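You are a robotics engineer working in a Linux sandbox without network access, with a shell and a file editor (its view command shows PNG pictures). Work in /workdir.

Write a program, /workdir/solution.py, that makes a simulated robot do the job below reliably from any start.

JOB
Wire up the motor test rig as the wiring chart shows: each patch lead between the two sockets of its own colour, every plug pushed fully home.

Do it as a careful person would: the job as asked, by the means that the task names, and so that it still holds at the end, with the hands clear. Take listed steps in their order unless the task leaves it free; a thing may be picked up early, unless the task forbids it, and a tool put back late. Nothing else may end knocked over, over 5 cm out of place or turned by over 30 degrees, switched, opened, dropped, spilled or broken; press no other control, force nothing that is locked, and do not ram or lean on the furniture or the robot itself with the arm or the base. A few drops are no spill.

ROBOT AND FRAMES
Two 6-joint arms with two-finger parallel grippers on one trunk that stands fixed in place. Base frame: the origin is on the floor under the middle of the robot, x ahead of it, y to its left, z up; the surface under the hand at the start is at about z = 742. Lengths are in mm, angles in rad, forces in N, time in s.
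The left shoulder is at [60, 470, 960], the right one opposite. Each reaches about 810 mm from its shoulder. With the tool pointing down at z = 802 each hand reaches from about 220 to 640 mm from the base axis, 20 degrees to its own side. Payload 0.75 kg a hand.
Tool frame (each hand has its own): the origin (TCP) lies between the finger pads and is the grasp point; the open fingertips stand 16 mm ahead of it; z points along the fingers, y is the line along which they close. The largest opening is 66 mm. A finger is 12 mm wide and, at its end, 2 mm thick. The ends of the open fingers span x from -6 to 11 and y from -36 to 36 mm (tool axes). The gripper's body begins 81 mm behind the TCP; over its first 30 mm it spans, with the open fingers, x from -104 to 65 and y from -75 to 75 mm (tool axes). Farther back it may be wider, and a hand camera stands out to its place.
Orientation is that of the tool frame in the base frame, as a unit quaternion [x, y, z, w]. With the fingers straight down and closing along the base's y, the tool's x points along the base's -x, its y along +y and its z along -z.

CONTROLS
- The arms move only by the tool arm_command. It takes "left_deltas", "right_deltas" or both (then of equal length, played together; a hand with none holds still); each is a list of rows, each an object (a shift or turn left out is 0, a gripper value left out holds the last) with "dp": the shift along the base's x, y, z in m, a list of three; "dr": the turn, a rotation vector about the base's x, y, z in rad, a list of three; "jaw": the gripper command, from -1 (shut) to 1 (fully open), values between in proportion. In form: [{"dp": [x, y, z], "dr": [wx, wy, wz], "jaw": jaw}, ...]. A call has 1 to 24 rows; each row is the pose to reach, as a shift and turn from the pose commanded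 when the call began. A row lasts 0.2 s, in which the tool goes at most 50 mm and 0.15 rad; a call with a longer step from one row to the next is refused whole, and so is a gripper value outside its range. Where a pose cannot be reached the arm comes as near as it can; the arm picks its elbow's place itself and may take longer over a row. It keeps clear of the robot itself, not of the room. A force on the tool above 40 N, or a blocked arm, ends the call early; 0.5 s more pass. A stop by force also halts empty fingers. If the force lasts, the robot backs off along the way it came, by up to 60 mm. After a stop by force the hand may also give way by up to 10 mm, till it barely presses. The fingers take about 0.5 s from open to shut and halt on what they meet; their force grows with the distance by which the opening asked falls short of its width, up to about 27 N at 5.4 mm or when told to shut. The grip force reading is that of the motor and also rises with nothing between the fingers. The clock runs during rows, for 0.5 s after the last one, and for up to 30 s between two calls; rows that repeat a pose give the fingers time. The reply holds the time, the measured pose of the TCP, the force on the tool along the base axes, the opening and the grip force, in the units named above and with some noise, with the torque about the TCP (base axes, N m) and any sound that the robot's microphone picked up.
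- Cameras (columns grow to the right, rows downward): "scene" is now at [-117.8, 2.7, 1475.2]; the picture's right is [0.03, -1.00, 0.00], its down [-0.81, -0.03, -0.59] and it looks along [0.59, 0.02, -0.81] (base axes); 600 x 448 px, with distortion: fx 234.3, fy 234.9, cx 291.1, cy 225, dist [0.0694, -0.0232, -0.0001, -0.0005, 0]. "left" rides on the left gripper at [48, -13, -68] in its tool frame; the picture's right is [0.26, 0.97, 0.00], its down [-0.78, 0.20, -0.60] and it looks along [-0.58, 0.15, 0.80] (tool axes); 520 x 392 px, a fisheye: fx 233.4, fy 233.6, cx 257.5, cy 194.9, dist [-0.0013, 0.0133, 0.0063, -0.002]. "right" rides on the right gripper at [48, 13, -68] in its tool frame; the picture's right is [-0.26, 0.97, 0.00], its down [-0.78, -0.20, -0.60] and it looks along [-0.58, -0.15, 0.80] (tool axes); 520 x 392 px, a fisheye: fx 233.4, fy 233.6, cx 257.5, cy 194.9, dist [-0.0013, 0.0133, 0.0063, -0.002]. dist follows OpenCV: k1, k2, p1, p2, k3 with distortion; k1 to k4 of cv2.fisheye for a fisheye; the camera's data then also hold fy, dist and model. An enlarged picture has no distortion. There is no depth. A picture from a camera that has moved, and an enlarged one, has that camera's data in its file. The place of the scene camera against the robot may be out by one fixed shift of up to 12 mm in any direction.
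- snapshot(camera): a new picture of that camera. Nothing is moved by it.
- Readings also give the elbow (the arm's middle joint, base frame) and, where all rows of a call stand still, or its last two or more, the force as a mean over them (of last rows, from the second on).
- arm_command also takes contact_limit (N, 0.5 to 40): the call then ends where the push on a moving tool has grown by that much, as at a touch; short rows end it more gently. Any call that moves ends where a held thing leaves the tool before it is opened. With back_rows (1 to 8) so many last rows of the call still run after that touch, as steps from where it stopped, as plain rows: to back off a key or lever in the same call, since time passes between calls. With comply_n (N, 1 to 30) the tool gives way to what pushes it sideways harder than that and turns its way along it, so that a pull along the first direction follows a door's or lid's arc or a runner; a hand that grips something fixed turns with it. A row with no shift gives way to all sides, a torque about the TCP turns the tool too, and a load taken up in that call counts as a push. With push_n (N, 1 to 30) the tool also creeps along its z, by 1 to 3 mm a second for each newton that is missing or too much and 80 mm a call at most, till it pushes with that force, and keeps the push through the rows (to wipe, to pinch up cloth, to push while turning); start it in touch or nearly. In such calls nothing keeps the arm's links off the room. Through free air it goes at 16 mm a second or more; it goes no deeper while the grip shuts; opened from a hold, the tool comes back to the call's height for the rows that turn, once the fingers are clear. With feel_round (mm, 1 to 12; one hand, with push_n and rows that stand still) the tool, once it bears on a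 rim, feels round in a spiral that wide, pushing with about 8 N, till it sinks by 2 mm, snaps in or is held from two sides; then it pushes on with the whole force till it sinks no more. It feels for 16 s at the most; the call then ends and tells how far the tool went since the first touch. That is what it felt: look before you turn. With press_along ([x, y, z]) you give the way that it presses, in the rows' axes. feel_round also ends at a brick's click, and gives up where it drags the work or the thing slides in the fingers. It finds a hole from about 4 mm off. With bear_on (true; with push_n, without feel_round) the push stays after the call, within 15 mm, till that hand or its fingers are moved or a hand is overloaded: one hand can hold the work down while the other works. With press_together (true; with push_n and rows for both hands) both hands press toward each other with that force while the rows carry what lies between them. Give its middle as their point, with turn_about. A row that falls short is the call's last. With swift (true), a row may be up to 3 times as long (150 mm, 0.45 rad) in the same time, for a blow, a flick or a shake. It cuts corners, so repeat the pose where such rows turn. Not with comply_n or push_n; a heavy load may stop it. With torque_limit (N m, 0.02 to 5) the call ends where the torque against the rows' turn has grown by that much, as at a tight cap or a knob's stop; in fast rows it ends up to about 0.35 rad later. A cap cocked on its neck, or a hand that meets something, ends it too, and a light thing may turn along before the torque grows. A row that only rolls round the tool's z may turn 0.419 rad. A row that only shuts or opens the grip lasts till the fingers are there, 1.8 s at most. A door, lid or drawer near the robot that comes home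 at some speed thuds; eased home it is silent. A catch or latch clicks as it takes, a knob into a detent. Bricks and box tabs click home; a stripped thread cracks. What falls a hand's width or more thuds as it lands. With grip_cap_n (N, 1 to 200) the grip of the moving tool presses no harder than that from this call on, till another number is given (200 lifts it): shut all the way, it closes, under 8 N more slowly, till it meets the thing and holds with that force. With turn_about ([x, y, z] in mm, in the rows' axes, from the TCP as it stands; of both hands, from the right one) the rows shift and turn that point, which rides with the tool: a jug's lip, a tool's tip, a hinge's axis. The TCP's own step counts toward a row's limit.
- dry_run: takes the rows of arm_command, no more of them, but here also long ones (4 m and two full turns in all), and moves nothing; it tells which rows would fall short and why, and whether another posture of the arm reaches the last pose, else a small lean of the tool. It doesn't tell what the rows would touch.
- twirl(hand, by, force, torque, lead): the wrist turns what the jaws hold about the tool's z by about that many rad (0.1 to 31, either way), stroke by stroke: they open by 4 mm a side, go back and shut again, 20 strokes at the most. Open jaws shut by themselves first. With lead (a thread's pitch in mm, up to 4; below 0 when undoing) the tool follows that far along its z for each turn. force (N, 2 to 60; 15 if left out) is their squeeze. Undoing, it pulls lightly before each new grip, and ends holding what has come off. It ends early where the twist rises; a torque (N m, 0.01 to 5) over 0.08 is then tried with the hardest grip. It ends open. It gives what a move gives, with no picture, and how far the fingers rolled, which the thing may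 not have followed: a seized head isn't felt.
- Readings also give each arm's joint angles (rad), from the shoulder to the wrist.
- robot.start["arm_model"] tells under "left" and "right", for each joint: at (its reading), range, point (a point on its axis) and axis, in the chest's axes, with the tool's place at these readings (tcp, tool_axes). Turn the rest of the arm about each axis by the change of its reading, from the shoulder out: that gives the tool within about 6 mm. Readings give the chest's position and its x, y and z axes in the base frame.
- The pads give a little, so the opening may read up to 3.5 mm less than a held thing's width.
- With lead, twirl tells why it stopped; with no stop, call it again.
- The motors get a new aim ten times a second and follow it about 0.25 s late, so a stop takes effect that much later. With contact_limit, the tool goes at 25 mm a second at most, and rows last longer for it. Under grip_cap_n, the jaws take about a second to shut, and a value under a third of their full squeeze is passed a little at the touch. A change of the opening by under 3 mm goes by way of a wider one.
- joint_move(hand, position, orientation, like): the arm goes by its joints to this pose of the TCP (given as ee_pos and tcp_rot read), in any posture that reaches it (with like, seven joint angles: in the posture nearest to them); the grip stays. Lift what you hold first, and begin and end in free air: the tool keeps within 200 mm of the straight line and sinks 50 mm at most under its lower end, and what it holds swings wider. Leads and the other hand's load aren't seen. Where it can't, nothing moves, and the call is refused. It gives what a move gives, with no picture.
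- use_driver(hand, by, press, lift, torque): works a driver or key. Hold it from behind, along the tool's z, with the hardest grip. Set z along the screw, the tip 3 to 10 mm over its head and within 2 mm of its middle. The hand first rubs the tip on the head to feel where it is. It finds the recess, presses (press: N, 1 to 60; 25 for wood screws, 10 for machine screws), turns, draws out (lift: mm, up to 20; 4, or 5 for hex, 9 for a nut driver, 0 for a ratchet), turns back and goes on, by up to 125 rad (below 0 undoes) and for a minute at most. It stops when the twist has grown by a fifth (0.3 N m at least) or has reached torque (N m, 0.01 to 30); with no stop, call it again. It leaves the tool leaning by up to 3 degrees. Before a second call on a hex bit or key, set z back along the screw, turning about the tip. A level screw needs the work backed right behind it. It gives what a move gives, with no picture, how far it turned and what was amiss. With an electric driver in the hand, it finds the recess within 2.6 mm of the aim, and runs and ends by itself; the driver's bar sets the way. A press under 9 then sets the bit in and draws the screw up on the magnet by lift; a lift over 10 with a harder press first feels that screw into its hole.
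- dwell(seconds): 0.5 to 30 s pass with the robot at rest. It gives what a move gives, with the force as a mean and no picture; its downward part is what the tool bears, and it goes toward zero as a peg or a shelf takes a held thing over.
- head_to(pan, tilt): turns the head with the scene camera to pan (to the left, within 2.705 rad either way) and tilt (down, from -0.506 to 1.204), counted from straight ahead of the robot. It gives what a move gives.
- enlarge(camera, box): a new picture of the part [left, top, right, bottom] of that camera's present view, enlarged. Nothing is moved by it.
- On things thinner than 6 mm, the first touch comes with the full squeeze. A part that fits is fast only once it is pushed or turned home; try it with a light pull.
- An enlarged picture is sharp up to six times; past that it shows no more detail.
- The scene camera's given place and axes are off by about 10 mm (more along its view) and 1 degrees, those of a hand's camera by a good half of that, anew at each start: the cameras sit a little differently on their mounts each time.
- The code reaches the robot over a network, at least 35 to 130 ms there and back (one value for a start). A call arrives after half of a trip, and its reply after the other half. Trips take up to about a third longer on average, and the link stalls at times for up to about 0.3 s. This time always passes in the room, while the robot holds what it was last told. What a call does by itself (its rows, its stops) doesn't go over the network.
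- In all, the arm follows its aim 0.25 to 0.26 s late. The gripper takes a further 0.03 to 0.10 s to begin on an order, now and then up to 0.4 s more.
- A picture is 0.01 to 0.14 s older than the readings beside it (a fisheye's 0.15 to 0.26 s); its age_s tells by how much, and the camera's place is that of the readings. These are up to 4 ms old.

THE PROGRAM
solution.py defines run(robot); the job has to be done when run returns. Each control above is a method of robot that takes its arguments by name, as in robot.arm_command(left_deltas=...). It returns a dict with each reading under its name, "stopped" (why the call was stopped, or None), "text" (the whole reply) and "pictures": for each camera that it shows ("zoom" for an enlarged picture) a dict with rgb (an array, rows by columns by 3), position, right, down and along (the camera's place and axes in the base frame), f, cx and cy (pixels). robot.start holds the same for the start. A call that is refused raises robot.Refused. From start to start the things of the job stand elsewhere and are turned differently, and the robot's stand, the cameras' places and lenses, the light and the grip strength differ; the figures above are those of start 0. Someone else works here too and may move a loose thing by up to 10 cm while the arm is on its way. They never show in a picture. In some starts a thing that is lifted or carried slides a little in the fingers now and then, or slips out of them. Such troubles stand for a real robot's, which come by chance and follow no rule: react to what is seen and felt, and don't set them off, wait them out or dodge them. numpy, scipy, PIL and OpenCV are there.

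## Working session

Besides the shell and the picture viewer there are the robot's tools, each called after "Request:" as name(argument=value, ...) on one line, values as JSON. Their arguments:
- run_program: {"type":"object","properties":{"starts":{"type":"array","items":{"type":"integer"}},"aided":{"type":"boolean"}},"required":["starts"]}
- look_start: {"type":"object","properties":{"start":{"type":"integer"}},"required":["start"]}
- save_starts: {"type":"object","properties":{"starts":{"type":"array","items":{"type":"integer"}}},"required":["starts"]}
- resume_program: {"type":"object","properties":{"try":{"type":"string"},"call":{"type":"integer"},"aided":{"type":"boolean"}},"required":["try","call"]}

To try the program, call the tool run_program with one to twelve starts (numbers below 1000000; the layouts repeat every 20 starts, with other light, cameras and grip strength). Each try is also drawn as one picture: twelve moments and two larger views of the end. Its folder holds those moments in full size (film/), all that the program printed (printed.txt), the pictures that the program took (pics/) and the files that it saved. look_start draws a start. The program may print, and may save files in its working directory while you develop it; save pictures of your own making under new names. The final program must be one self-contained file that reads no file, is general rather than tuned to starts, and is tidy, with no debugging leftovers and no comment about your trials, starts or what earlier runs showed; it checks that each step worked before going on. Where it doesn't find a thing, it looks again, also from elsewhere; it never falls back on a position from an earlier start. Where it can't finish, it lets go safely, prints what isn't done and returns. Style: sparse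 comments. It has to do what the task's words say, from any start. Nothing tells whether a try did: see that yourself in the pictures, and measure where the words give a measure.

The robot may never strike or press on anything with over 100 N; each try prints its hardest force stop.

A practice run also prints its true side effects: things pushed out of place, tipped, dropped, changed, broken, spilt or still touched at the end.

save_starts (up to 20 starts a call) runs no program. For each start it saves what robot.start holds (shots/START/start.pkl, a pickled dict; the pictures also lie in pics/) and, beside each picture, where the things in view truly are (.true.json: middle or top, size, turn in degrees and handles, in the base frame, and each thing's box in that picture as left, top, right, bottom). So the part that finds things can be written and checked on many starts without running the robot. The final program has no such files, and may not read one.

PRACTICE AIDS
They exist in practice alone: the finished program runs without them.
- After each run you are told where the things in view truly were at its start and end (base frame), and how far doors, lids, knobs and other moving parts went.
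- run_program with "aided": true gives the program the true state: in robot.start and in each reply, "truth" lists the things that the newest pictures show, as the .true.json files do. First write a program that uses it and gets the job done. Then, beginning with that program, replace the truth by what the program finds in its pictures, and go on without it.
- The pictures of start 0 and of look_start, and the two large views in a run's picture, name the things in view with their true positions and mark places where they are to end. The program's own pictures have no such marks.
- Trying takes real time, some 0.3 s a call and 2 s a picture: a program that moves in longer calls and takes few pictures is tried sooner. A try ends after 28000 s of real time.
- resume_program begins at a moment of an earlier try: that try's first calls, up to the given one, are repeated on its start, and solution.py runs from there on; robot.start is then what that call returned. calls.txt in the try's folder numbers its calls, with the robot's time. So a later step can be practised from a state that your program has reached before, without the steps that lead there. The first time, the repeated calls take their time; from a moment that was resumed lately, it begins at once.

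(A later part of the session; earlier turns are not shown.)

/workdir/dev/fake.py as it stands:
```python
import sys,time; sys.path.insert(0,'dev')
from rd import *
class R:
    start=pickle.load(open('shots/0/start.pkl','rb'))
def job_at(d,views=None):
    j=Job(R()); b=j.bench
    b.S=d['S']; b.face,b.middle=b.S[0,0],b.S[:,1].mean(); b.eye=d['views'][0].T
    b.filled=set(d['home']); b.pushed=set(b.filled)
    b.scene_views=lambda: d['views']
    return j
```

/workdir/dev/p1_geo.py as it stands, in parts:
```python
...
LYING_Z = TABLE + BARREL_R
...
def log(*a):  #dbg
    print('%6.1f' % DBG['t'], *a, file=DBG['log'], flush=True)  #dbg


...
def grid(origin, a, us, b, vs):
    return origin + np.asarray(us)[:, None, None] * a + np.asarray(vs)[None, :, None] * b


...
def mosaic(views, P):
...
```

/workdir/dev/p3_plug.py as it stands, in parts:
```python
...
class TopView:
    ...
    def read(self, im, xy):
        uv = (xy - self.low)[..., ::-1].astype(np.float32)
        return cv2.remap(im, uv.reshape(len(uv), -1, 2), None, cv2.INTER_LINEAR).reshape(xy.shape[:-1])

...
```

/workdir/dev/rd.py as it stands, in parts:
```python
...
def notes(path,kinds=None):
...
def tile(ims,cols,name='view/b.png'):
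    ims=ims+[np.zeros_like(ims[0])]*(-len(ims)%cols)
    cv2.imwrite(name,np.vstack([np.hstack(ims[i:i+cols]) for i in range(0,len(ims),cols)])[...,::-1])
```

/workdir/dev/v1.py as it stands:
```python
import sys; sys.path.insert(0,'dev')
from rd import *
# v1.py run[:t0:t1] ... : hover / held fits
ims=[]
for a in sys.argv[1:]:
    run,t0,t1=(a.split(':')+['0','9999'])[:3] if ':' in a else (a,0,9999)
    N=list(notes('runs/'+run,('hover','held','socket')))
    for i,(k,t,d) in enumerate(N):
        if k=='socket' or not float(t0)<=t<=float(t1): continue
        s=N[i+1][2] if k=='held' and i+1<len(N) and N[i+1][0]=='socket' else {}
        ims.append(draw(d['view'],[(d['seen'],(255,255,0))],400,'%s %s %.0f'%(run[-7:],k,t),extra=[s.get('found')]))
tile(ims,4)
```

```bash
cd /workdir && python3 dev/f2.py runs/018_start3* runs/018_start4[0-79] runs/018_start50 | cut -c1-230
```

```text
runs/018_start38 24 steps, 17 clean
   89.8 == tug white 0 [356. 44.] [-130. 0.] left 15 plug [449. 39.] to [319. 43.] tz0.5 [tug grip 2.2 tip z 0.4] [tugged 1.9 [-129.76 0.37 5.94] [ 4]
   130.1 == tug green 0 [393. 204.] [-130. 0.] left 30 plug [453. 194.] to [324. 202.] tz1.2 [tug grip 1.6 tip z 1.2] [tugged 1.6 [-130.3 -0.51 7.1 ] [ 5]
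   170.2 == tug green 0 [399. 250.] [-120. -50.] left 8 plug [458. 235.] to [338. 217.] tz-0.6 [tug grip 1.6 tip z -0.4] [tugged 1.6 [-118.14 -50.09 5.74] []
   432.9 == tug orange 0 [ 323. -150.] [-92. 38.] right 30 plug [ 432. -155.] to [ 337. -138.] tz2.5 [tug grip 1.6 tip z 2.5] [tugged 1.6 [-91.1 39.51 5.85] [ 4.]
   643.5 orange R15 t22 c1.3 (382 -68 58) hv0.98 tz-0.1 |0.91 OK17 [no tug brown 1]
   785.3 == tug white 1 [322. -39.] [-49. -49.] left 30 plug [345. 60.] to [320. 1.] tz0.8 [tug grip 1.3 tip z 1.3] [tugged 1.3 [-51.01 -49.21 5.85] [-] [no tug white 1]
   814.4 white R4 t30 c11.5 (298 16 96) hv0.85 tz0.5 [no seat] [put down (array([330. , 2.11]), np]
runs/018_start39 26 steps, 15 clean
   59.6 == tug yellow 0 [294. -8.] [-65. -27.] left 15 plug [387. -6.] to [321. -16.] tz0.9 [tug grip 2.3 tip z 1.0] [tugged 2.3 [-66.03 -25.73 4.58] [ ]
   177.5 == tug green 0 [340. 213.] [-100. 0.] left 30 plug [445. 244.] to [349. 227.] tz1.2 [tug grip 2.0 tip z 1.0] [tugged 2.0 [-99.06 -0.59 7.64] [ 4]
   330.8 == tug black 4 [446. 291.] [-130. 0.] left 30 plug [490. 303.] to [361. 293.] tz-0.2 [tug grip 2.0 tip z -0.1] [tugged 2.0 [-128.27 0.18 5.9 ] [ 3]
   358.9 black L6 t30 c1.0 (305 341 99) hv0.78 tz0.4 |0.72 x+0 z+0 p-37 [no seat] [put down (array([330. , 111.38]), ] [HELD BACK [-7.45 -0.63 -5.91] True]
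   599.8 == tug orange 0 [ 295. -150.] [-70. 0.] right 30 plug [ 395. -131.] to [ 326. -140.] tz-0.3 [tug grip 2.0 tip z -0.1] [tugged 2.0 [-70.76 0.39 6.14] [ 5.]
   788.1 brown R11 t30 c1.7 (477 -385 -20) hv0.98 tz-0.3 |0.95 d2(2 -1) |0.98 OK17
   837.1 brown R16 t30 c1.1 (433 -383 -59) hv0.95 tz-0.5 |0.98 OK18 [no tug purple 1] [no tug purple 1]
   875.3 purple R13 t30 c0.4 (422 -321 -63) hv0.71 [covered] [no tug purple 3]
   887.9 purple R17 t15 c0.9 (408 -322 -56) hv0.90 tz-1.3 |1.00 OK17 [no tug purple 4]
   924.7 == tug purple 5 [ 429. -331.] [-120. 50.] right 22 plug [ 441. -375.] to [ 349. -302.] tz1.3 [tug grip 6.7 tip z 1.6] [tugged 6.7 [3.57 1.04 1.64] [-1.57] [no tug purple 1]
   992.2 == again 17 0.5000000000000018 0.6 right tz38.0 d19(-0 1)
runs/018_start40 23 steps, 17 clean
   59.4 == tug green 0 [367. 213.] [-92. 38.] left 30 plug [426. 228.] to [334. 237.] tz3.0 [tug grip 1.6 tip z 3.1] [tugged 1.6 [-92.43 39.12 6.28] [ 3]
   99.6 == tug white 0 [348. 91.] [-120. -50.] left 15 plug [441. 84.] to [318. 65.] tz2.2 [tug grip 1.6 tip z 2.1] [tugged 1.6 [-120.55 -51.06 6.34] []
   374.6 == tug orange 0 [ 328. -116.] [-100. 0.] right 22 plug [435. -91.] to [ 337. -105.] tz-0.2 [tug grip 2.0 tip z -0.3] [tugged 2.0 [-100.37 0.78 5.57] [ 3]
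   559.4 == tug orange 1 [ 294. -154.] [-38. 92.] right 30 plug [ 370. -141.] to [ 315. -112.] tz-0.9 [tug grip 1.6 tip z -0.9] [tugged 1.2 [-44.55 91.86 3.8 ] [-4]
   748.6 == tug white 1 [259. 52.] [-28. -28.] left 30 plug [336. 67.] to [302. 56.] tz1.8 [tug grip 1.6 tip z 1.9] [tugged 1.6 [-28.96 -27.67 5.42] [-]
   782.7 green L2 t30 c1.0 (335 287 66) hv0.98 tz0.3 |0.97 NOSOCK d1(-3 -0) |0.95 NOSOCK OK17
runs/018_start41 22 steps, 18 clean
   55.0 == tug white 0 [399. -25.] [-92. -38.] right 30 plug [444. -23.] to [350. -48.] tz-1.1 [tug grip 1.4 tip z -0.6] [tugged 1.4 [-92.61 -36.39 6.51] [ ] [HELD BACK [-19.4 -2.71 33.78] Fals]
   198.1 black L6 t30 c10.9 (464 290 33) hv0.85 tz0.5 |0.97 [no seat] [put down (array([330. , 29.51]), n]
   422.2 == tug orange 0 [ 318. -226.] [-92. 38.] right 30 plug [ 427. -232.] to [ 331. -214.] tz-2.0 [tug grip 0.3 tip z -2.6] [tugged 0.3 [-1.77 -2.53 -2.63] [0.]
   450.8 == tug orange 0 [ 334. -224.] [-100. 0.] right 30 plug [ 427. -231.] to [ 327. -227.] tz-2.8 [tug grip 1.4 tip z -2.9] [tugged 1.0 [-101.43 -0.16 6.87] [ ]
runs/018_start42 21 steps, 17 clean
   59.7 == tug green 0 [384. 306.] [-130. 0.] left 22 plug [462. 340.] to [339. 315.] tz0.6 [tug grip 1.4 tip z 0.8] [tugged 1.4 [-130.7 -0.76 6.44] [ 3]
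   333.5 == tug orange 0 [348. -37.] [-92. 38.] right 15 plug [449. -22.] to [356. -16.] tz-0.6 [tug grip 2.1 tip z 0.3] [tugged 2.1 [-88.81 36.85 5.58] [-1]
   477.3 == tug purple 1 [ 361. -199.] [-92. -38.] right 8 plug [ 448. -147.] to [ 360. -193.] tz-0.6 [tug grip 2.1 tip z -0.2] [tugged 2.1 [-89.98 -36.96 5.78] [ ]
   692.7 white L9 t30 c0.4 (367 110 2) hv0.90 tz-0.4 |0.98 d0(-3 -0) |0.93 OK16
runs/018_start43 21 steps, 16 clean
   61.6 == tug yellow 0 [354. -42.] [-100. 0.] right 30 plug [444. -65.] to [347. -51.] tz-0.6 [tug grip 1.8 tip z -0.7] [tugged 1.7 [-100.78 -0.34 7.74] [ ]
   139.2 white L9 t30 c10.3 (463 -19 -44) hv0.81 tz1.3 [no seat] [put down (array([365. , -28.17]), ]
   245.2 green L8 t30 c4.5 (423 217 35) hv0.90 tz1.8 |0.93 STOP:blocked OK17
   509.0 == tug blue 0 [ 301. -214.] [-70. 0.] right 30 plug [ 401. -230.] to [ 332. -223.] tz0.6 [tug grip 1.9 tip z 0.6] [tugged 1.8 [-70.39 0.65 7.76] [ 4.]
   687.0 blue R10 t30 c0.7 (351 -221 0) hv0.95 tz1.1 |0.93 d3(-1 0) |0.96 OK17
runs/018_start45 27 steps, 17 clean
   128.2 == tug white 0 [269. 163.] [-38. -92.] left 30 plug [378. 174.] to [315. 140.] tz-2.1 [tug grip 1.8 tip z -2.2] [tugged 1.6 [-39.28 -91.65 5.32] [-]
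   305.8 == tug green 1 [272. 318.] [-40. 0.] left 8 plug [364. 305.] to [325. 309.] tz-1.6 [tug grip 1.8 tip z -1.5] [tugged 1.6 [-39.35 0.82 5.76] [ 3.]
   395.3 == tug orange 0 [318. -48.] [-92. 38.] right 15 plug [434. -26.] to [343. -24.] tz1.3 [tug grip 2.3 tip z 1.2] [tugged 2.3 [-94.16 39.08 5.22] [ 4]
   566.8 orange R15 t30 c0.6 (345 -7 3) hv0.95 tz1.0 [trapped]
   658.2 == tug orange 3 [233. -19.] [ 0. -40.] right 30 plug [318. -9.] to [306. -14.] tz1.2 [tug grip 1.8 tip z 1.4] [tugged 1.8 [ 1.74 -39.36 5.92] [ 4]
   689.7 orange R12 t30 c1.2 (334 8 -2) hv0.95 tz1.1 |0.95 OK18 [search orange 331.97477948574215 -]
   732.4 == tug orange 4 [311. 12.] [-15. 37.] left 30 plug [332. -66.] to [320. -28.] tz-0.8 [tug grip 0.0 tip z 0.1] [tugged 0.0 [ 0.7 -3.96 0.07] [-2.7] [search orange 331.16503254185017 -]
   762.1 == tug orange 5 [326. 41.] [-15. 37.] left 30 plug [331. -63.] to [327. -25.] tz0.4 [tug grip 0.0 tip z 0.4] [tugged 0.0 [ 3.54 -3.85 0.44] [-3.] [search orange 329.2682235186329 -7]
   794.0 == tug orange 6 [312. -7.] [-28. 28.] right 30 plug [329. -70.] to [315. -36.] tz1.1 [tug grip 1.8 tip z 1.8] [tugged 1.8 [-27.79 30. 6.12] [-3.2]
   818.4 orange L15 t30 c10.7 (290 -54 -101) hv0.93 tz-2.1 [no seat] [put down (array([330. , -1.9]), np]
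runs/018_start46 28 steps, 16 clean
   61.2 == tug yellow 0 [ 328. -123.] [-70. 0.] right 15 plug [427. -76.] to [364. -96.] tz1.0 [tug grip 2.2 tip z 1.1] [tugged 2.2 [-68.55 0.46 5.93] [ 2.]
   89.4 == tug yellow 0 [ 409. -134.] [-100. 0.] right 15 plug [ 449. -112.] to [ 354. -130.] tz0.5 [tug grip 1.7 tip z 0.4] [tugged 1.7 [-100.52 1.3 5.46] [ 3.]
   197.2 == tug red 0 [292. 137.] [-65. 27.] left 30 plug [394. 97.] to [329. 123.] tz-0.1 [tug grip 1.4 tip z -0.2] [tugged 1.4 [-64.14 25.63 6.19] [ 4]
   349.0 black L6 t45 c2.2 (498 239 52) hv0.52
   367.7 black L6 t45 c4.7 (498 239 52) hv0.54
   386.1 == tug black 4 [430. 153.] [-120. 50.] left 30 plug [498. 239.] to [419. 214.] tz0.7 [tug grip 1.7 tip z 0.7] [tugged 1.4 [-119.48 49.78 6.96] [ ]
   415.4 black L6 t30 c1.9 (411 245 68) hv0.77 tz0.6 |0.94 STOP:blocked OK16
   570.7 yellow R3 t22 c10.9 (454 -134 20) hv0.97 tz0.6 [no seat] [put down (array([330. , 45.08]), n]
   711.9 orange R12 t30 c0.9 (412 -152 -62) hv0.76 [HELD BACK [ -4.12 -9.36 -12.56] Tr] tz10.9
   731.1 orange R12 t30 c1.0 (422 -142 -62) hv0.91 tz0.7 |0.93 OK18 [search orange 437.2078930279973 -7]
   780.5 == tug orange 4 [ 329. -208.] [ 27. -65.] right 30 plug [437. -74.] to [ 418. -112.] tz1.4 [tug grip 2.2 tip z 1.4] [tugged 2.2 [ 26.87 -64.95 5.42] [ ]
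   926.1 == tug brown 4 [ 448. -480.] [-120. 50.] right 8 plug [ 558. -479.] to [ 434. -457.] tz-0.9 [tug grip 2.5 tip z -0.9] [tugged 2.5 [-119.58 49.04 6.63] [ ]
runs/018_start47 25 steps, 16 clean
   57.6 == tug green 0 [293. 238.] [-65. -27.] left 30 plug [415. 207.] to [354. 212.] tz-0.3 [tug grip 1.7 tip z -0.3] [tugged 1.7 [-65.03 -26.36 5.5 ] [ ]
   94.6 == tug white 0 [325. 87.] [-92. 38.] left 30 plug [434. 89.] to [339. 102.] tz-0.1 [tug grip 1.7 tip z -0.0] [tugged 1.3 [-91.58 38.44 5.24] [ 3]
   284.2 == tug white 1 [266. 109.] [-40. 0.] left 30 plug [359. 115.] to [319. 113.] tz-0.7 [tug grip 1.3 tip z -0.6] [tugged 1.3 [-40.52 -1.02 5.54] [ 3]
   318.4 == tug white 1 [278. 58.] [-49. -49.] left 30 plug [371. 66.] to [313. 48.] tz-0.3 [tug grip 1.7 tip z -0.3] [tugged 1.3 [-51.84 -48.78 5.3 ] [-]
   353.1 green L2 t30 c1.3 (368 202 -3) hv0.93 tz-0.2 |0.93 NOSOCK d0(-2 -0) |0.93 NOSOCK OK17
   512.3 == tug orange 0 [ 333. -128.] [-100. 0.] right 30 plug [ 434. -122.] to [ 334. -126.] tz-0.9 [tug grip 1.3 tip z -1.0] [tugged 1.0 [-99.33 1.57 7.45] [ 4.]
   761.1 brown R16 t8 c2.5 (446 -362 2) hv0.89 tz-0.8 |0.88 NOSOCK STOP:force OK16
   864.6 white L9 t30 c3.2 (343 7 -87) hv0.83 tz-0.2 [no seat] [put down (array([365. , -55.88]), ]
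   931.1 == again 16 2.100000000000003 0.6 right tz38.6 d22(-0 1)
runs/018_start49 23 steps, 16 clean
   59.8 == tug yellow 0 [ 269. -131.] [-40. 0.] right 30 plug [382. -98.] to [ 344. -107.] tz-1.0 [tug grip 1.5 tip z -1.0] [tugged 1.5 [-39.92 0.96 6.2 ] [ 4.]
   173.7 red L0 t30 c0.4 (383 88 -12) hv0.97 tz-0.5 |0.82 x+0 z-4 p-22 |0.90 OK17
   249.8 == tug green 1 [269. 128.] [-40. 0.] left 30 plug [362. 123.] to [322. 125.] tz-0.8 [tug grip 1.5 tip z -0.9] [tugged 1.5 [-38.04 0.63 6.21] [ 3.]
   471.0 yellow L3 t45 c3.0 (388 -163 -46) hv0.98 tz-0.3 |0.69 d2(-0 -3) |0.74 OK17
   520.1 == tug orange 0 [ 345. -191.] [-100. 0.] right 30 plug [ 438. -184.] to [ 338. -188.] tz-1.5 [tug grip 1.5 tip z -1.5] [tugged 1.3 [-100.04 0.61 6.38] [ 4]
   555.9 == tug orange 0 [ 395. -229.] [-92. 38.] right 22 plug [ 440. -226.] to [ 346. -205.] tz-1.5 [tug grip 1.9 tip z -1.5] [tugged 1.9 [-93.42 38.57 5.85] [ 5]
   732.9 == tug orange 1 [ 299. -255.] [-70. 0.] right 8 plug [ 377. -205.] to [ 318. -229.] tz-2.0 [tug grip 1.9 tip z -1.9] [tugged 1.9 [-66. 0.66 5.47] [ 3.3 ] [no tug orange 1]
runs/018_start50 29 steps, 17 clean
   56.7 == tug white 0 [439. 124.] [-120. -50.] left 30 plug [492. 114.] to [370. 91.] tz1.6 [tug grip 1.8 tip z 2.0] [tugged 1.6 [-120.08 -49.2 5.81] [ ]
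   196.0 == tug black 4 [475. 367.] [-130. 0.] left 8 plug [596. 389.] to [468. 375.] tz-1.1 [tug grip 0.0 tip z -1.1] [tugged 0.0 [ 1.84 -0.5 -1.08] [-3.]
   214.4 == tug black 5 [485. 357.] [-130. 0.] left 22 plug [596. 389.] to [470. 369.] tz-0.5 [tug grip 0.0 tip z -0.3] [tugged 0.0 [ 0.64 -0.1 -0.3 ] [-3.]
   235.1 == tug black 6 [444. 364.] [-70. 0.] left 30 plug [596. 389.] to [527. 380.] tz-0.3 [tug grip 0.0 tip z -0.4] [tugged 0.0 [-1.01 4.21 -0.39] [0.6]
   262.6 == tug black 7 [457. 370.] [-100. 0.] left 8 plug [596. 388.] to [497. 380.] tz-1.1 [tug grip 0.0 tip z -0.9] [tugged 0.0 [ 1.94 -0.23 -0.81] [-1]
   354.6 == tug orange 0 [324. -71.] [-70. 0.] right 22 plug [439. -49.] to [370. -58.] tz0.4 [tug grip 1.8 tip z 0.2] [tugged 1.8 [-70.09 0.82 5.04] [ 3.]
   503.0 == tug orange 1 [357. -80.] [-71. 71.] right 30 plug [ 401. -152.] to [341. -74.] tz-0.4 [tug grip 1.8 tip z 0.7] [tugged 1.8 [-70.99 71.19 6.83] [-3]
   609.7 == tug purple 0 [ 322. -172.] [-92. 38.] right 30 plug [ 412. -220.] to [ 322. -177.] tz-0.8 [tug grip 1.8 tip z -0.8] [tugged 1.8 [-93. 37.57 5.17] [ 3. ]
   751.1 == tug white 1 [292. 65.] [-65. -27.] left 30 plug [390. 93.] to [324. 71.] tz-0.6 [tug grip 1.8 tip z -0.5] [tugged 1.8 [-65.66 -27.3 5.04] [ 3]
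   815.8 == tug green 1 [355. 253.] [-65. -27.] left 30 plug [426. 311.] to [370. 273.] tz-0.8 [tug grip 1.6 tip z -0.8] [tugged 1.6 [-64.17 -26.35 5.86] [ ]
   844.5 green L8 t38 c1.3 (355 331 73) hv0.97 tz-0.5 |0.85 d3(-2 -1) |0.85 OK18
   964.2 == tug black 8 [462. 336.] [-130. 0.] left 30 plug [586. 385.] to [464. 357.] tz-0.5 [tug grip 1.8 tip z -0.5] [tugged 1.8 [-127.51 0.56 6.02] [ 3]
```

```bash
cd /workdir && cat dev/g4.py dev/g11.py; python3 dev/f2.py -a runs/018_start50 | cut -c1-150 | head -12; grep -A12 "== tug black" runs/018_start50/log.txt | cut -c1-150 | head -40
```

```text
import sys; sys.path.insert(0,'dev')
from fake import *
DBG['log']=open('/dev/null','w')
# planned tugs: g4.py run:idx[:colour]
ims=[]
for a in sys.argv[1:]:
    run,i,*cs=a.split(':'); d=list(notes('runs/'+run,('look',)))[int(i)][2]
    j=job_at(d); b=j.bench; b.look(); mid=b.middle
    P=grid(np.array([560,mid+420,LYING_Z]),-X,np.arange(0,350,1.0),-Y,np.arange(0,800,1.0))
    im=np.clip(255*(mosaic(d['views'],P)[0]/255)**0.8,0,255).astype(np.uint8).copy()
    px=lambda p:(int(mid+420-p[1]),int(560-p[0]))
    order=b.order([]); todo=[]
    if cs:
        for c in cs: j.fails[c]=1; todo+=[(c,p) for p in b.loose[c] or [b.guess_plug(c)]]
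    else:
        for n,c in enumerate(order):
            todo+=[(c,p) for p in b.loose[c] if p[0,3]>b.face-135 and any(b.drapes(p)[o]>0.5 for o in order[:n])][:1]
    for c,p in todo:
        t=time.time(); plan=j.plan_tug(c,p,4 if cs else 0); t=time.time()-t
        if plan is None: print(a,c,'none %.1fs'%t); cv2.drawMarker(im,px(p[:2,3]),(255,0,255),1,20,2); continue
        arm,pl,tilt,pull,rest=plan; print(a,c,p[:2,3].round(),arm.hand,tilt,pl[:2,3].round(),pull[:2].round(),rest[:2,3].round(),'%.1fs'%t)
        cv2.circle(im,px(pl[:2,3]),7,(255,0,255),2); cv2.line(im,px(pl[:2,3]),px(pl[:2,3]+pull[:2]),(255,0,255),2)
        cv2.arrowedLine(im,px(apply(rest,-25*X)),px(apply(rest,30*X)),(0,0,0),2); cv2.circle(im,px(p[:2,3]),10,(0,0,0),1)
    cv2.putText(im,a+' '+' '.join(c[:3] for c in order),(5,342),0,0.6,(255,255,255),1,cv2.LINE_AA); ims.append(im)
tile(ims,2)
import sys; sys.path.insert(0,'dev')
from fake import *
DBG['log']=open('/dev/null','w')
ims=[]
for a in sys.argv[1:]:
    run,i,c=a.split(':'); d=list(notes('runs/'+run,('look',)))[int(i)][2]
    j=job_at(d); b=j.bench; b.look()
    t=time.time(); tr=b.trace(c); t=time.time()-t; g=b.guess_plug(c)
    y=np.mean([p[1,3] for p,_ in tr]) if tr else 0
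    P=grid(np.array([540,y+130,LYING_Z]),-X,np.arange(0,300,0.66),-Y,np.arange(0,264,0.66))
    im=np.clip(255*(mosaic(d['views'],P)[0]/255)**0.8,0,255).astype(np.uint8).copy()
    px=lambda q:(int((y+130-q[1])/0.66),int((540-q[0])/0.66))
    for n,(p,l) in enumerate(tr):
        cv2.circle(im,px(p[:2,3]),1,(255,0,255),-1)
        if n%10==0: cv2.putText(im,'%d'%l,px(p[:2,3]-5),0,0.45,(255,0,255),1,cv2.LINE_AA)
    for pl in b.loose[c]:
        for n,p in enumerate(b.cable(c,pl)):
            cv2.circle(im,px(p[:2,3]+1.5),1,(0,255,255),-1)
            if n%10==0: cv2.putText(im,'%d'%(4*n),px(p[:2,3]+[3,28]),0,0.45,(0,255,255),1,cv2.LINE_AA)
    cv2.arrowedLine(im,px(apply(g,-25*X)),px(apply(g,30*X)),(0,0,0),1)
    cv2.putText(im,'%s %.2fs'%(a,t),(5,445),0,0.6,(255,255,255),1,cv2.LINE_AA); ims.append(im)
tile(ims,4)
runs/018_start50 29 steps, 17 clean
   56.7 == tug white 0 [439. 124.] [-120. -50.] left 30 plug [492. 114.] to [370. 91.] tz1.6 [tug grip 1.8 tip z 2.0] [tugged 1.6 [-120.08 -49.2 5.81]
   87.9 red L5 t30 c0.2 (478 156 2) hv0.93 tz1.3 |0.91 OK17
   124.7 red L0 t15 c1.0 (478 200 12) hv0.95 tz-0.4 |0.86 OK17
   159.9 black L1 t15 c1.7 (595 431 8) hv0.87 tz-0.6 |0.90 OK16
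   196.0 == tug black 4 [475. 367.] [-130. 0.] left 8 plug [596. 389.] to [468. 375.] tz-1.1 [tug grip 0.0 tip z -1.1] [tugged 0.0 [ 1.84 -0.5 -1.08] 
   214.4 == tug black 5 [485. 357.] [-130. 0.] left 22 plug [596. 389.] to [470. 369.] tz-0.5 [tug grip 0.0 tip z -0.3] [tugged 0.0 [ 0.64 -0.1 -0.3 ]
   235.1 == tug black 6 [444. 364.] [-70. 0.] left 30 plug [596. 389.] to [527. 380.] tz-0.3 [tug grip 0.0 tip z -0.4] [tugged 0.0 [-1.01 4.21 -0.39] 
   262.6 == tug black 7 [457. 370.] [-100. 0.] left 8 plug [596. 388.] to [497. 380.] tz-1.1 [tug grip 0.0 tip z -0.9] [tugged 0.0 [ 1.94 -0.23 -0.81]
   281.1 yellow L3 t30 c0.5 (481 33 10) hv0.97 tz-0.1 |0.95 OK17
   317.9 yellow L7 t30 c0.2 (488 -3 -26) hv0.95 tz-0.3 |0.93 OK17
   354.6 == tug orange 0 [324. -71.] [-70. 0.] right 22 plug [439. -49.] to [370. -58.] tz0.4 [tug grip 1.8 tip z 0.2] [tugged 1.8 [-70.09 0.82 5.04] 
 196.0 == tug black 4 [475. 367.] [-130.    0.] left 8 plug [596. 389.] to [468. 375.]
 205.3   settle [ 0.   -0.63  0.03]
 207.3 down miss [ 0.3  -0.02 -1.09] tip z -1.1 [-5.8  1.3  3.5]
 209.2 tug grip 0.0 tip z -1.1
 209.2 tugged 0.0 [ 1.84 -0.5  -1.08] [-3.2   0.71  2.32]
 214.4 stands 5:0.1 0:0.0 1:0.0 proud []
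 214.4 order ['black', 'yellow', 'blue', 'orange', 'brown', 'purple', 'white', 'green']
 214.4 == tug black 5 [485. 357.] [-130.    0.] left 22 plug [596. 389.] to [470. 369.]
 225.0   settle [-0.11 -0.76 -0.15]
 226.9 down miss [ 0.02  0.33 -0.46] tip z -0.5 [-7.   3.3  7.6]
 228.8 tug grip 0.0 tip z -0.3
 228.8 tugged 0.0 [ 0.64 -0.1  -0.3 ] [-3.55  1.04  3.08]
 235.1 stands 5:0.2 0:0.0 1:-0.1 proud []
 235.1 order ['black', 'yellow', 'blue', 'orange', 'brown', 'purple', 'white', 'green']
 235.1 == tug black 6 [444. 364.] [-70.   0.] left 30 plug [596. 389.] to [527. 380.]
 248.8   settle [-0.1   0.8  -0.77]
 250.7 down miss [ 0.58  1.72 -0.27] tip z -0.3 [1.7 1.7 8.2]
 252.6 tug grip 0.0 tip z -0.4
 252.6 tugged 0.0 [-1.01  4.21 -0.39] [0.61 2.41 7.76]
 262.6 stands 5:0.2 0:0.0 1:0.2 proud []
 262.6 order ['black', 'yellow', 'blue', 'orange', 'brown', 'purple', 'white', 'green']
 262.6 == tug black 7 [457. 370.] [-100.    0.] left 8 plug [596. 388.] to [497. 380.]
 272.2   settle [ 0.58  0.21 -0.28]
 274.2 down miss [ 0.51  0.14 -1.12] tip z -1.1 [-4.1  1.2  3.3]
 276.1 tug grip 0.0 tip z -0.9
 276.1 tugged 0.0 [ 1.94 -0.23 -0.81] [-1.87  0.45  1.01]
 281.1 stands 5:0.1 0:0.0 1:0.0 proud []
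 281.1 order ['yellow', 'blue', 'orange', 'brown', 'purple', 'white', 'green', 'black']
 281.1 == way yellow cost 0.5 [481.23  33.36] 10 to 3 203.0 left 30
 290.8 hover yellow share 0.97 h 0.4 shift [0.07 0.85 0.48] [-0.1   0.57  0.1 ] q [ 1.07  0.85  1.18 -0.66  1.    1.52]
 290.8   room [5.33 0.   5.   5.  ]
 292.4   settle [ 1.81 -0.55  0.41]
 294.4 down miss [ 0.85 -0.99 -0.07] tip z -0.1 [-6.1  8.2  4.3]
 296.3 shut 10.0 [ 1.66 -0.92 -0.32] [-4.75  6.32  2.26]
--
 964.2 == tug black 8 [462. 336.] [-130.    0.] left 30 plug [586. 385.] to [464. 357.]
 971.1   settle [ 1.25 -1.26 -0.41]
 973.0 down miss [-0.07  0.32 -0.55] tip z -0.5 [-9.1  1.7 10.2]
 974.9 tug grip 1.8 tip z -0.5
 982.6 tugged 1.8 [-127.51    0.56    6.02] [ 3.6 -1.3 -3.7]
```

```bash
cd /workdir && cat > dev/g13.py <<'EOF'
import sys,re; sys.path.insert(0,'dev')
from rd import *
# missed tugs: view before with the grip point
ims=[]
for run in sys.argv[1:]:
    lines=open(run+'/log.txt').read().split('\n'); L=None
    for i,l in enumerate(lines):
        if '== tug' in l:
            g=next((m for m in lines[i+1:i+9] if 'tug grip' in m),None)
            gap=float(g.split()[3]) if g else -1
            if 0.6<gap<4.5: continue
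            t=float(l.split()[0]); xy=np.array(re.findall(r'\[([^\]]*)\]',l)[0].split(),float)
            L=L or list(notes(run,('look',)))
            d=min(L,key=lambda n:abs(n[1]-t))[2]
            P=grid(np.array([xy[0]+100,xy[1]+100,LYING_Z-4]),-X,np.arange(0,200,0.625),-Y,np.arange(0,200,0.625))
            im=np.clip(255*(mosaic(d['views'],P)[0]/255)**0.8,0,255).astype(np.uint8).copy()
            cv2.circle(im,(160,160),10,(255,0,255),1)
            cv2.putText(im,'%s %.0f %s gap %.1f'%(run[5:8]+run[-2:],t,l.split()[3],gap),(5,312),0,0.5,(255,255,255),1,cv2.LINE_AA); ims.append(im)
tile(ims[:30],5)
EOF
python3 dev/g13.py runs/018_* runs/017_*
```

```text
(no output)
```

View /workdir/view/b.png

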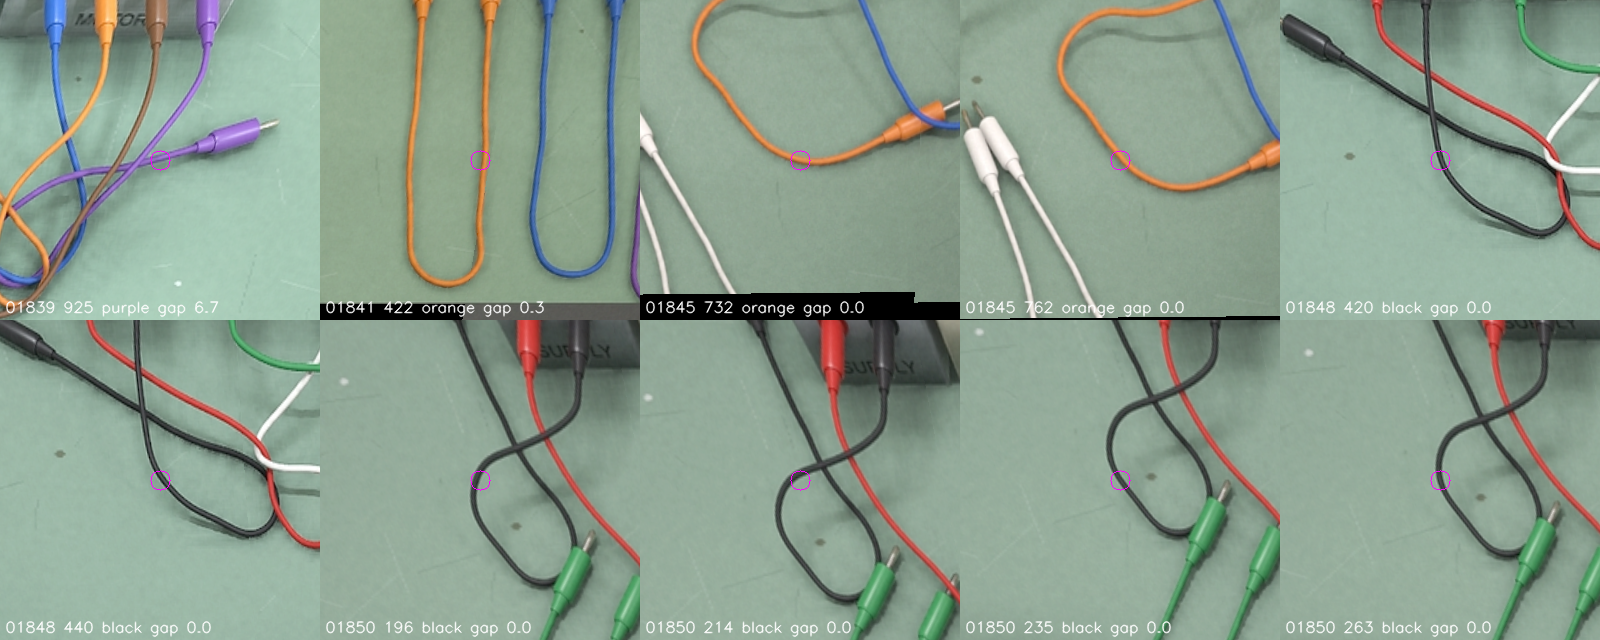

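```bash
cd /workdir && grep -B14 -A8 "STOP" runs/018_start47/log.txt | cut -c1-190; grep -B6 -A6 "STOP" runs/018_start43/log.txt runs/018_start46/log.txt | cut -c1-210; grep -B3 -A12 "== again" runs/018_start39/log.txt | cut -c1-200;  python3 dev/v1.py 018_start47:761:800 018_start43:245:275 018_start46:415:445 018_start47:353:395 018_start39:358:385
```

```text
 761.1 == way brown cost 2.5 [ 446.13 -361.63] 2 to 16 -298.0 right 8
 766.4 hover brown share 0.89 h -0.2 shift [ 1.    0.01 -0.2 ] [-0.13  3.04  0.02] q [ 0.34  0.27  2.15 -0.12  0.53  0.35]
 766.4   room [8.74 0.   5.   5.  ]
 768.1   settle [ 1.59 -0.13  0.38]
 770.0 down miss [ 1.17 -1.33 -0.74] tip z -0.8 [-3.8 -1.8  1.6]
 772.0 shut 9.9 [ 4.04 -0.23  0.14] [-1.32 -0.48  1.06]
 773.0 drawn share 0.81 [ 1.68 -0.15 -1.42] [ 0.03 -1.96 -0.3 ] q [ 0.35  0.37  2.22 -0.18  0.35  0.41]
 773.0 overlaid 0.01
 776.4 held share 0.88 [-0.13  0.    0.02] [-0.   -0.81  0.01] q [ 0.47  0.47  1.85 -0.12  0.67  0.51]
 776.4 socket None [0.82 0.26]
 780.5 entry [-4.27  0.31 -1.72]
 784.2   press 11 0 [ 6.89 -0.91  0.78] [-0.08 -0.5   0.37] [-13.56  -0.7   -5.77] 
 785.8   press 16 0 [11.54 -1.15  2.02] [-0.05 -0.84  0.39] [-25.5   -3.32   3.55] 
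 787.3   press 21 0 [16.91 -1.15  0.52] [-0.03 -0.96  0.62] [-29.95  -2.71   0.34] 
 787.3 STOP stopped in row 4 (right hand): the force on the tool passed its limit at 40 N (the readings are from after the stop); the commanded pose is now the measured one
 788.5   press 26 0 [16.93 -0.47  0.01] [-0.01 -0.84 -0.28] [-40.65  -3.52   4.02] SNAP
 789.8   press 2 0 [16.47 -0.42 -0.33] [ 0.02 -0.14  0.09] [-11.2  -0.8   4. ] SNAP
 795.7 stands 5:0.4 0:0.0 3:0.2 7:-0.1 2:0.0 8:0.0 1:0.3 6:0.1 10:0.4 14:0.2 13:0.2 17:-0.1 12:0.1 15:0.3 16:1.8 proud [16]
 795.7 order ['brown', 'white']
 795.7 == way brown cost 1.2 [ 451.43 -405.95] -34 to 11 -123.0 right 30
 800.8 hover brown share 0.93 h -0.2 shift [ 1.12 -1.69 -0.1 ] [-0.1  -0.15 -0.09] q [ 0.51  0.26  2.35 -1.13  0.47  2.06]
 800.8   room [11.61  0.    5.    5.  ]
 802.5   settle [ 1.06  0.85 -1.62]
runs/018_start43/log.txt- 260.9 overlaid 0.00
runs/018_start43/log.txt- 265.4 held share 0.93 [ 0.93  0.26 -0.73] [-0.   -0.59  0.07] q [ 1.01  1.02  0.93 -0.45  0.69  1.55]
runs/018_start43/log.txt- 265.4 socket [ 0.    1.13 -0.01] [0.78 0.7 ]
runs/018_start43/log.txt- 269.6 entry [-4.19 -0.2  -0.33]
runs/018_start43/log.txt- 273.2   press 11 0 [8.46 0.15 0.53] [ 0.06 -0.66 -0.32] [-11.31   1.87  -2.56] 
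runs/018_start43/log.txt- 274.8   press 16 0 [12.81 -0.53  0.88] [ 0.19 -0.97 -0.56] [-21.18   6.87  -1.86] 
runs/018_start43/log.txt: 274.8 STOP stopped in row 4 (left hand): the arm was blocked; the commanded pose is now the measured one
runs/018_start43/log.txt- 276.0   press 21 0 [16.64  0.43  1.02] [ 0.72 -1.5  -0.91] [-25.95   7.85  -0.91] SNAP
runs/018_start43/log.txt- 277.2   press 2 0 [16.63 -0.26  0.21] [ 0.47  0.16 -0.01] [-15.   14.9   6.5] SNAP
runs/018_start43/log.txt- 284.5 stands 4:0.3 9:0.1 2:0.1 8:0.5 proud []
runs/018_start43/log.txt- 284.5 order ['red', 'black', 'yellow', 'orange', 'blue', 'purple', 'brown']
runs/018_start43/log.txt- 284.5 == way red cost 0.5 [380.6  106.15] 13 to 0 219.0 left 30
runs/018_start43/log.txt- 292.6 hover red share 0.95 h -0.6 shift [ 1.54  1.27 -0.55] [ 0.03 -0.11 -0.03] q [ 1.11  0.58  1.74 -0.67  0.88  1.94]
--
runs/018_start46/log.txt- 431.4 overlaid 0.01
runs/018_start46/log.txt- 436.8 held share 0.94 [-0.24 -0.07  0.15] [0.   0.06 0.35] q [ 1.    0.87  1.18 -0.55  0.66  1.36]
runs/018_start46/log.txt- 436.8 socket [ 0.    0.54 -0.48] [0.77 0.51]
runs/018_start46/log.txt- 441.0 entry [-3.47  0.4  -1.28]
runs/018_start46/log.txt- 444.6   press 11 0 [7.9  1.02 2.44] [ 0.2  -0.63 -0.4 ] [-4.6  -6.3  -5.65] 
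runs/018_start46/log.txt- 446.2   press 16 0 [12.39  0.48  3.25] [ 0.47 -0.76 -0.57] [-24.84   9.72   4.22] 
runs/018_start46/log.txt: 446.2 STOP stopped in row 4 (left hand): the arm was blocked; the commanded pose is now the measured one
runs/018_start46/log.txt- 447.6   press 21 0 [16.43  0.61  2.9 ] [ 0.48 -0.93 -0.68] [-25.83   7.85   2.75] SNAP
runs/018_start46/log.txt- 448.8   press 2 0 [16.5   0.31  2.36] [ 0.33 -0.37 -0.21] [-9.8  8.7  6.3] SNAP
runs/018_start46/log.txt- 455.8 look yellow 2 [1.88 1.64]
runs/018_start46/log.txt- 455.8 look brown 2 [1.9]
runs/018_start46/log.txt- 455.8 stands 9:0.0 4:0.3 2:-0.1 8:0.6 1:0.2 6:0.5 proud []
runs/018_start46/log.txt- 455.8 order ['red', 'yellow', 'blue', 'purple', 'orange', 'brown']
 985.8   press 2 0 [17.4  -0.74 -0.99] [-0.    0.24 -0.08] [-8.1 -4.8 -0.4] SNAP
 992.2 stands 5:0.1 0:-0.3 1:0.0 6:0.1 2:-0.2 8:0.2 3:-0.2 7:-0.1 14:0.3 10:0.1 12:0.2 15:0.1 11:0.3 16:0.1 17:0.5 13:-0.3 proud [17]
 992.2 order []
 992.2 == again 17 0.5000000000000018 0.6 right
 997.9   settle [-1.98 -0.94 -1.14]
 999.9 down miss [ 3.2  -0.9  -0.57] tip z 38.0 [-5.1 -2.   2.9]
1002.1 shut 10.1 [6.94 0.1  3.36] [-5.01 -1.18  1.83]
1004.2   press 11 0 [15.96  0.23 -0.28] [-0.13  0.12  0.1 ] [-20.35  -1.66   4.29] 
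1005.8   press 16 0 [16.72  0.05 -0.04] [-0.11 -0.11 -0.02] [-16.32   1.17  -2.07] 
1007.5   press 21 0 [19.2  -0.04  1.3 ] [-0.04 -0.7   0.23] [-24.94   0.02  -7.19] 
1009.6   press 2 0 [18.89 -0.07  0.88] [0.   0.22 0.13] [-16.8  -3.3   5.3] 
1014.9 stands 5:0.1 0:-0.3 1:0.0 6:0.2 2:-0.2 8:0.2 3:-0.1 7:0.2 14:0.3 10:0.2 12:0.2 15:0.1 11:0.3 16:0.1 17:-0.2 13:-0.2 proud []
1014.9 order []
```

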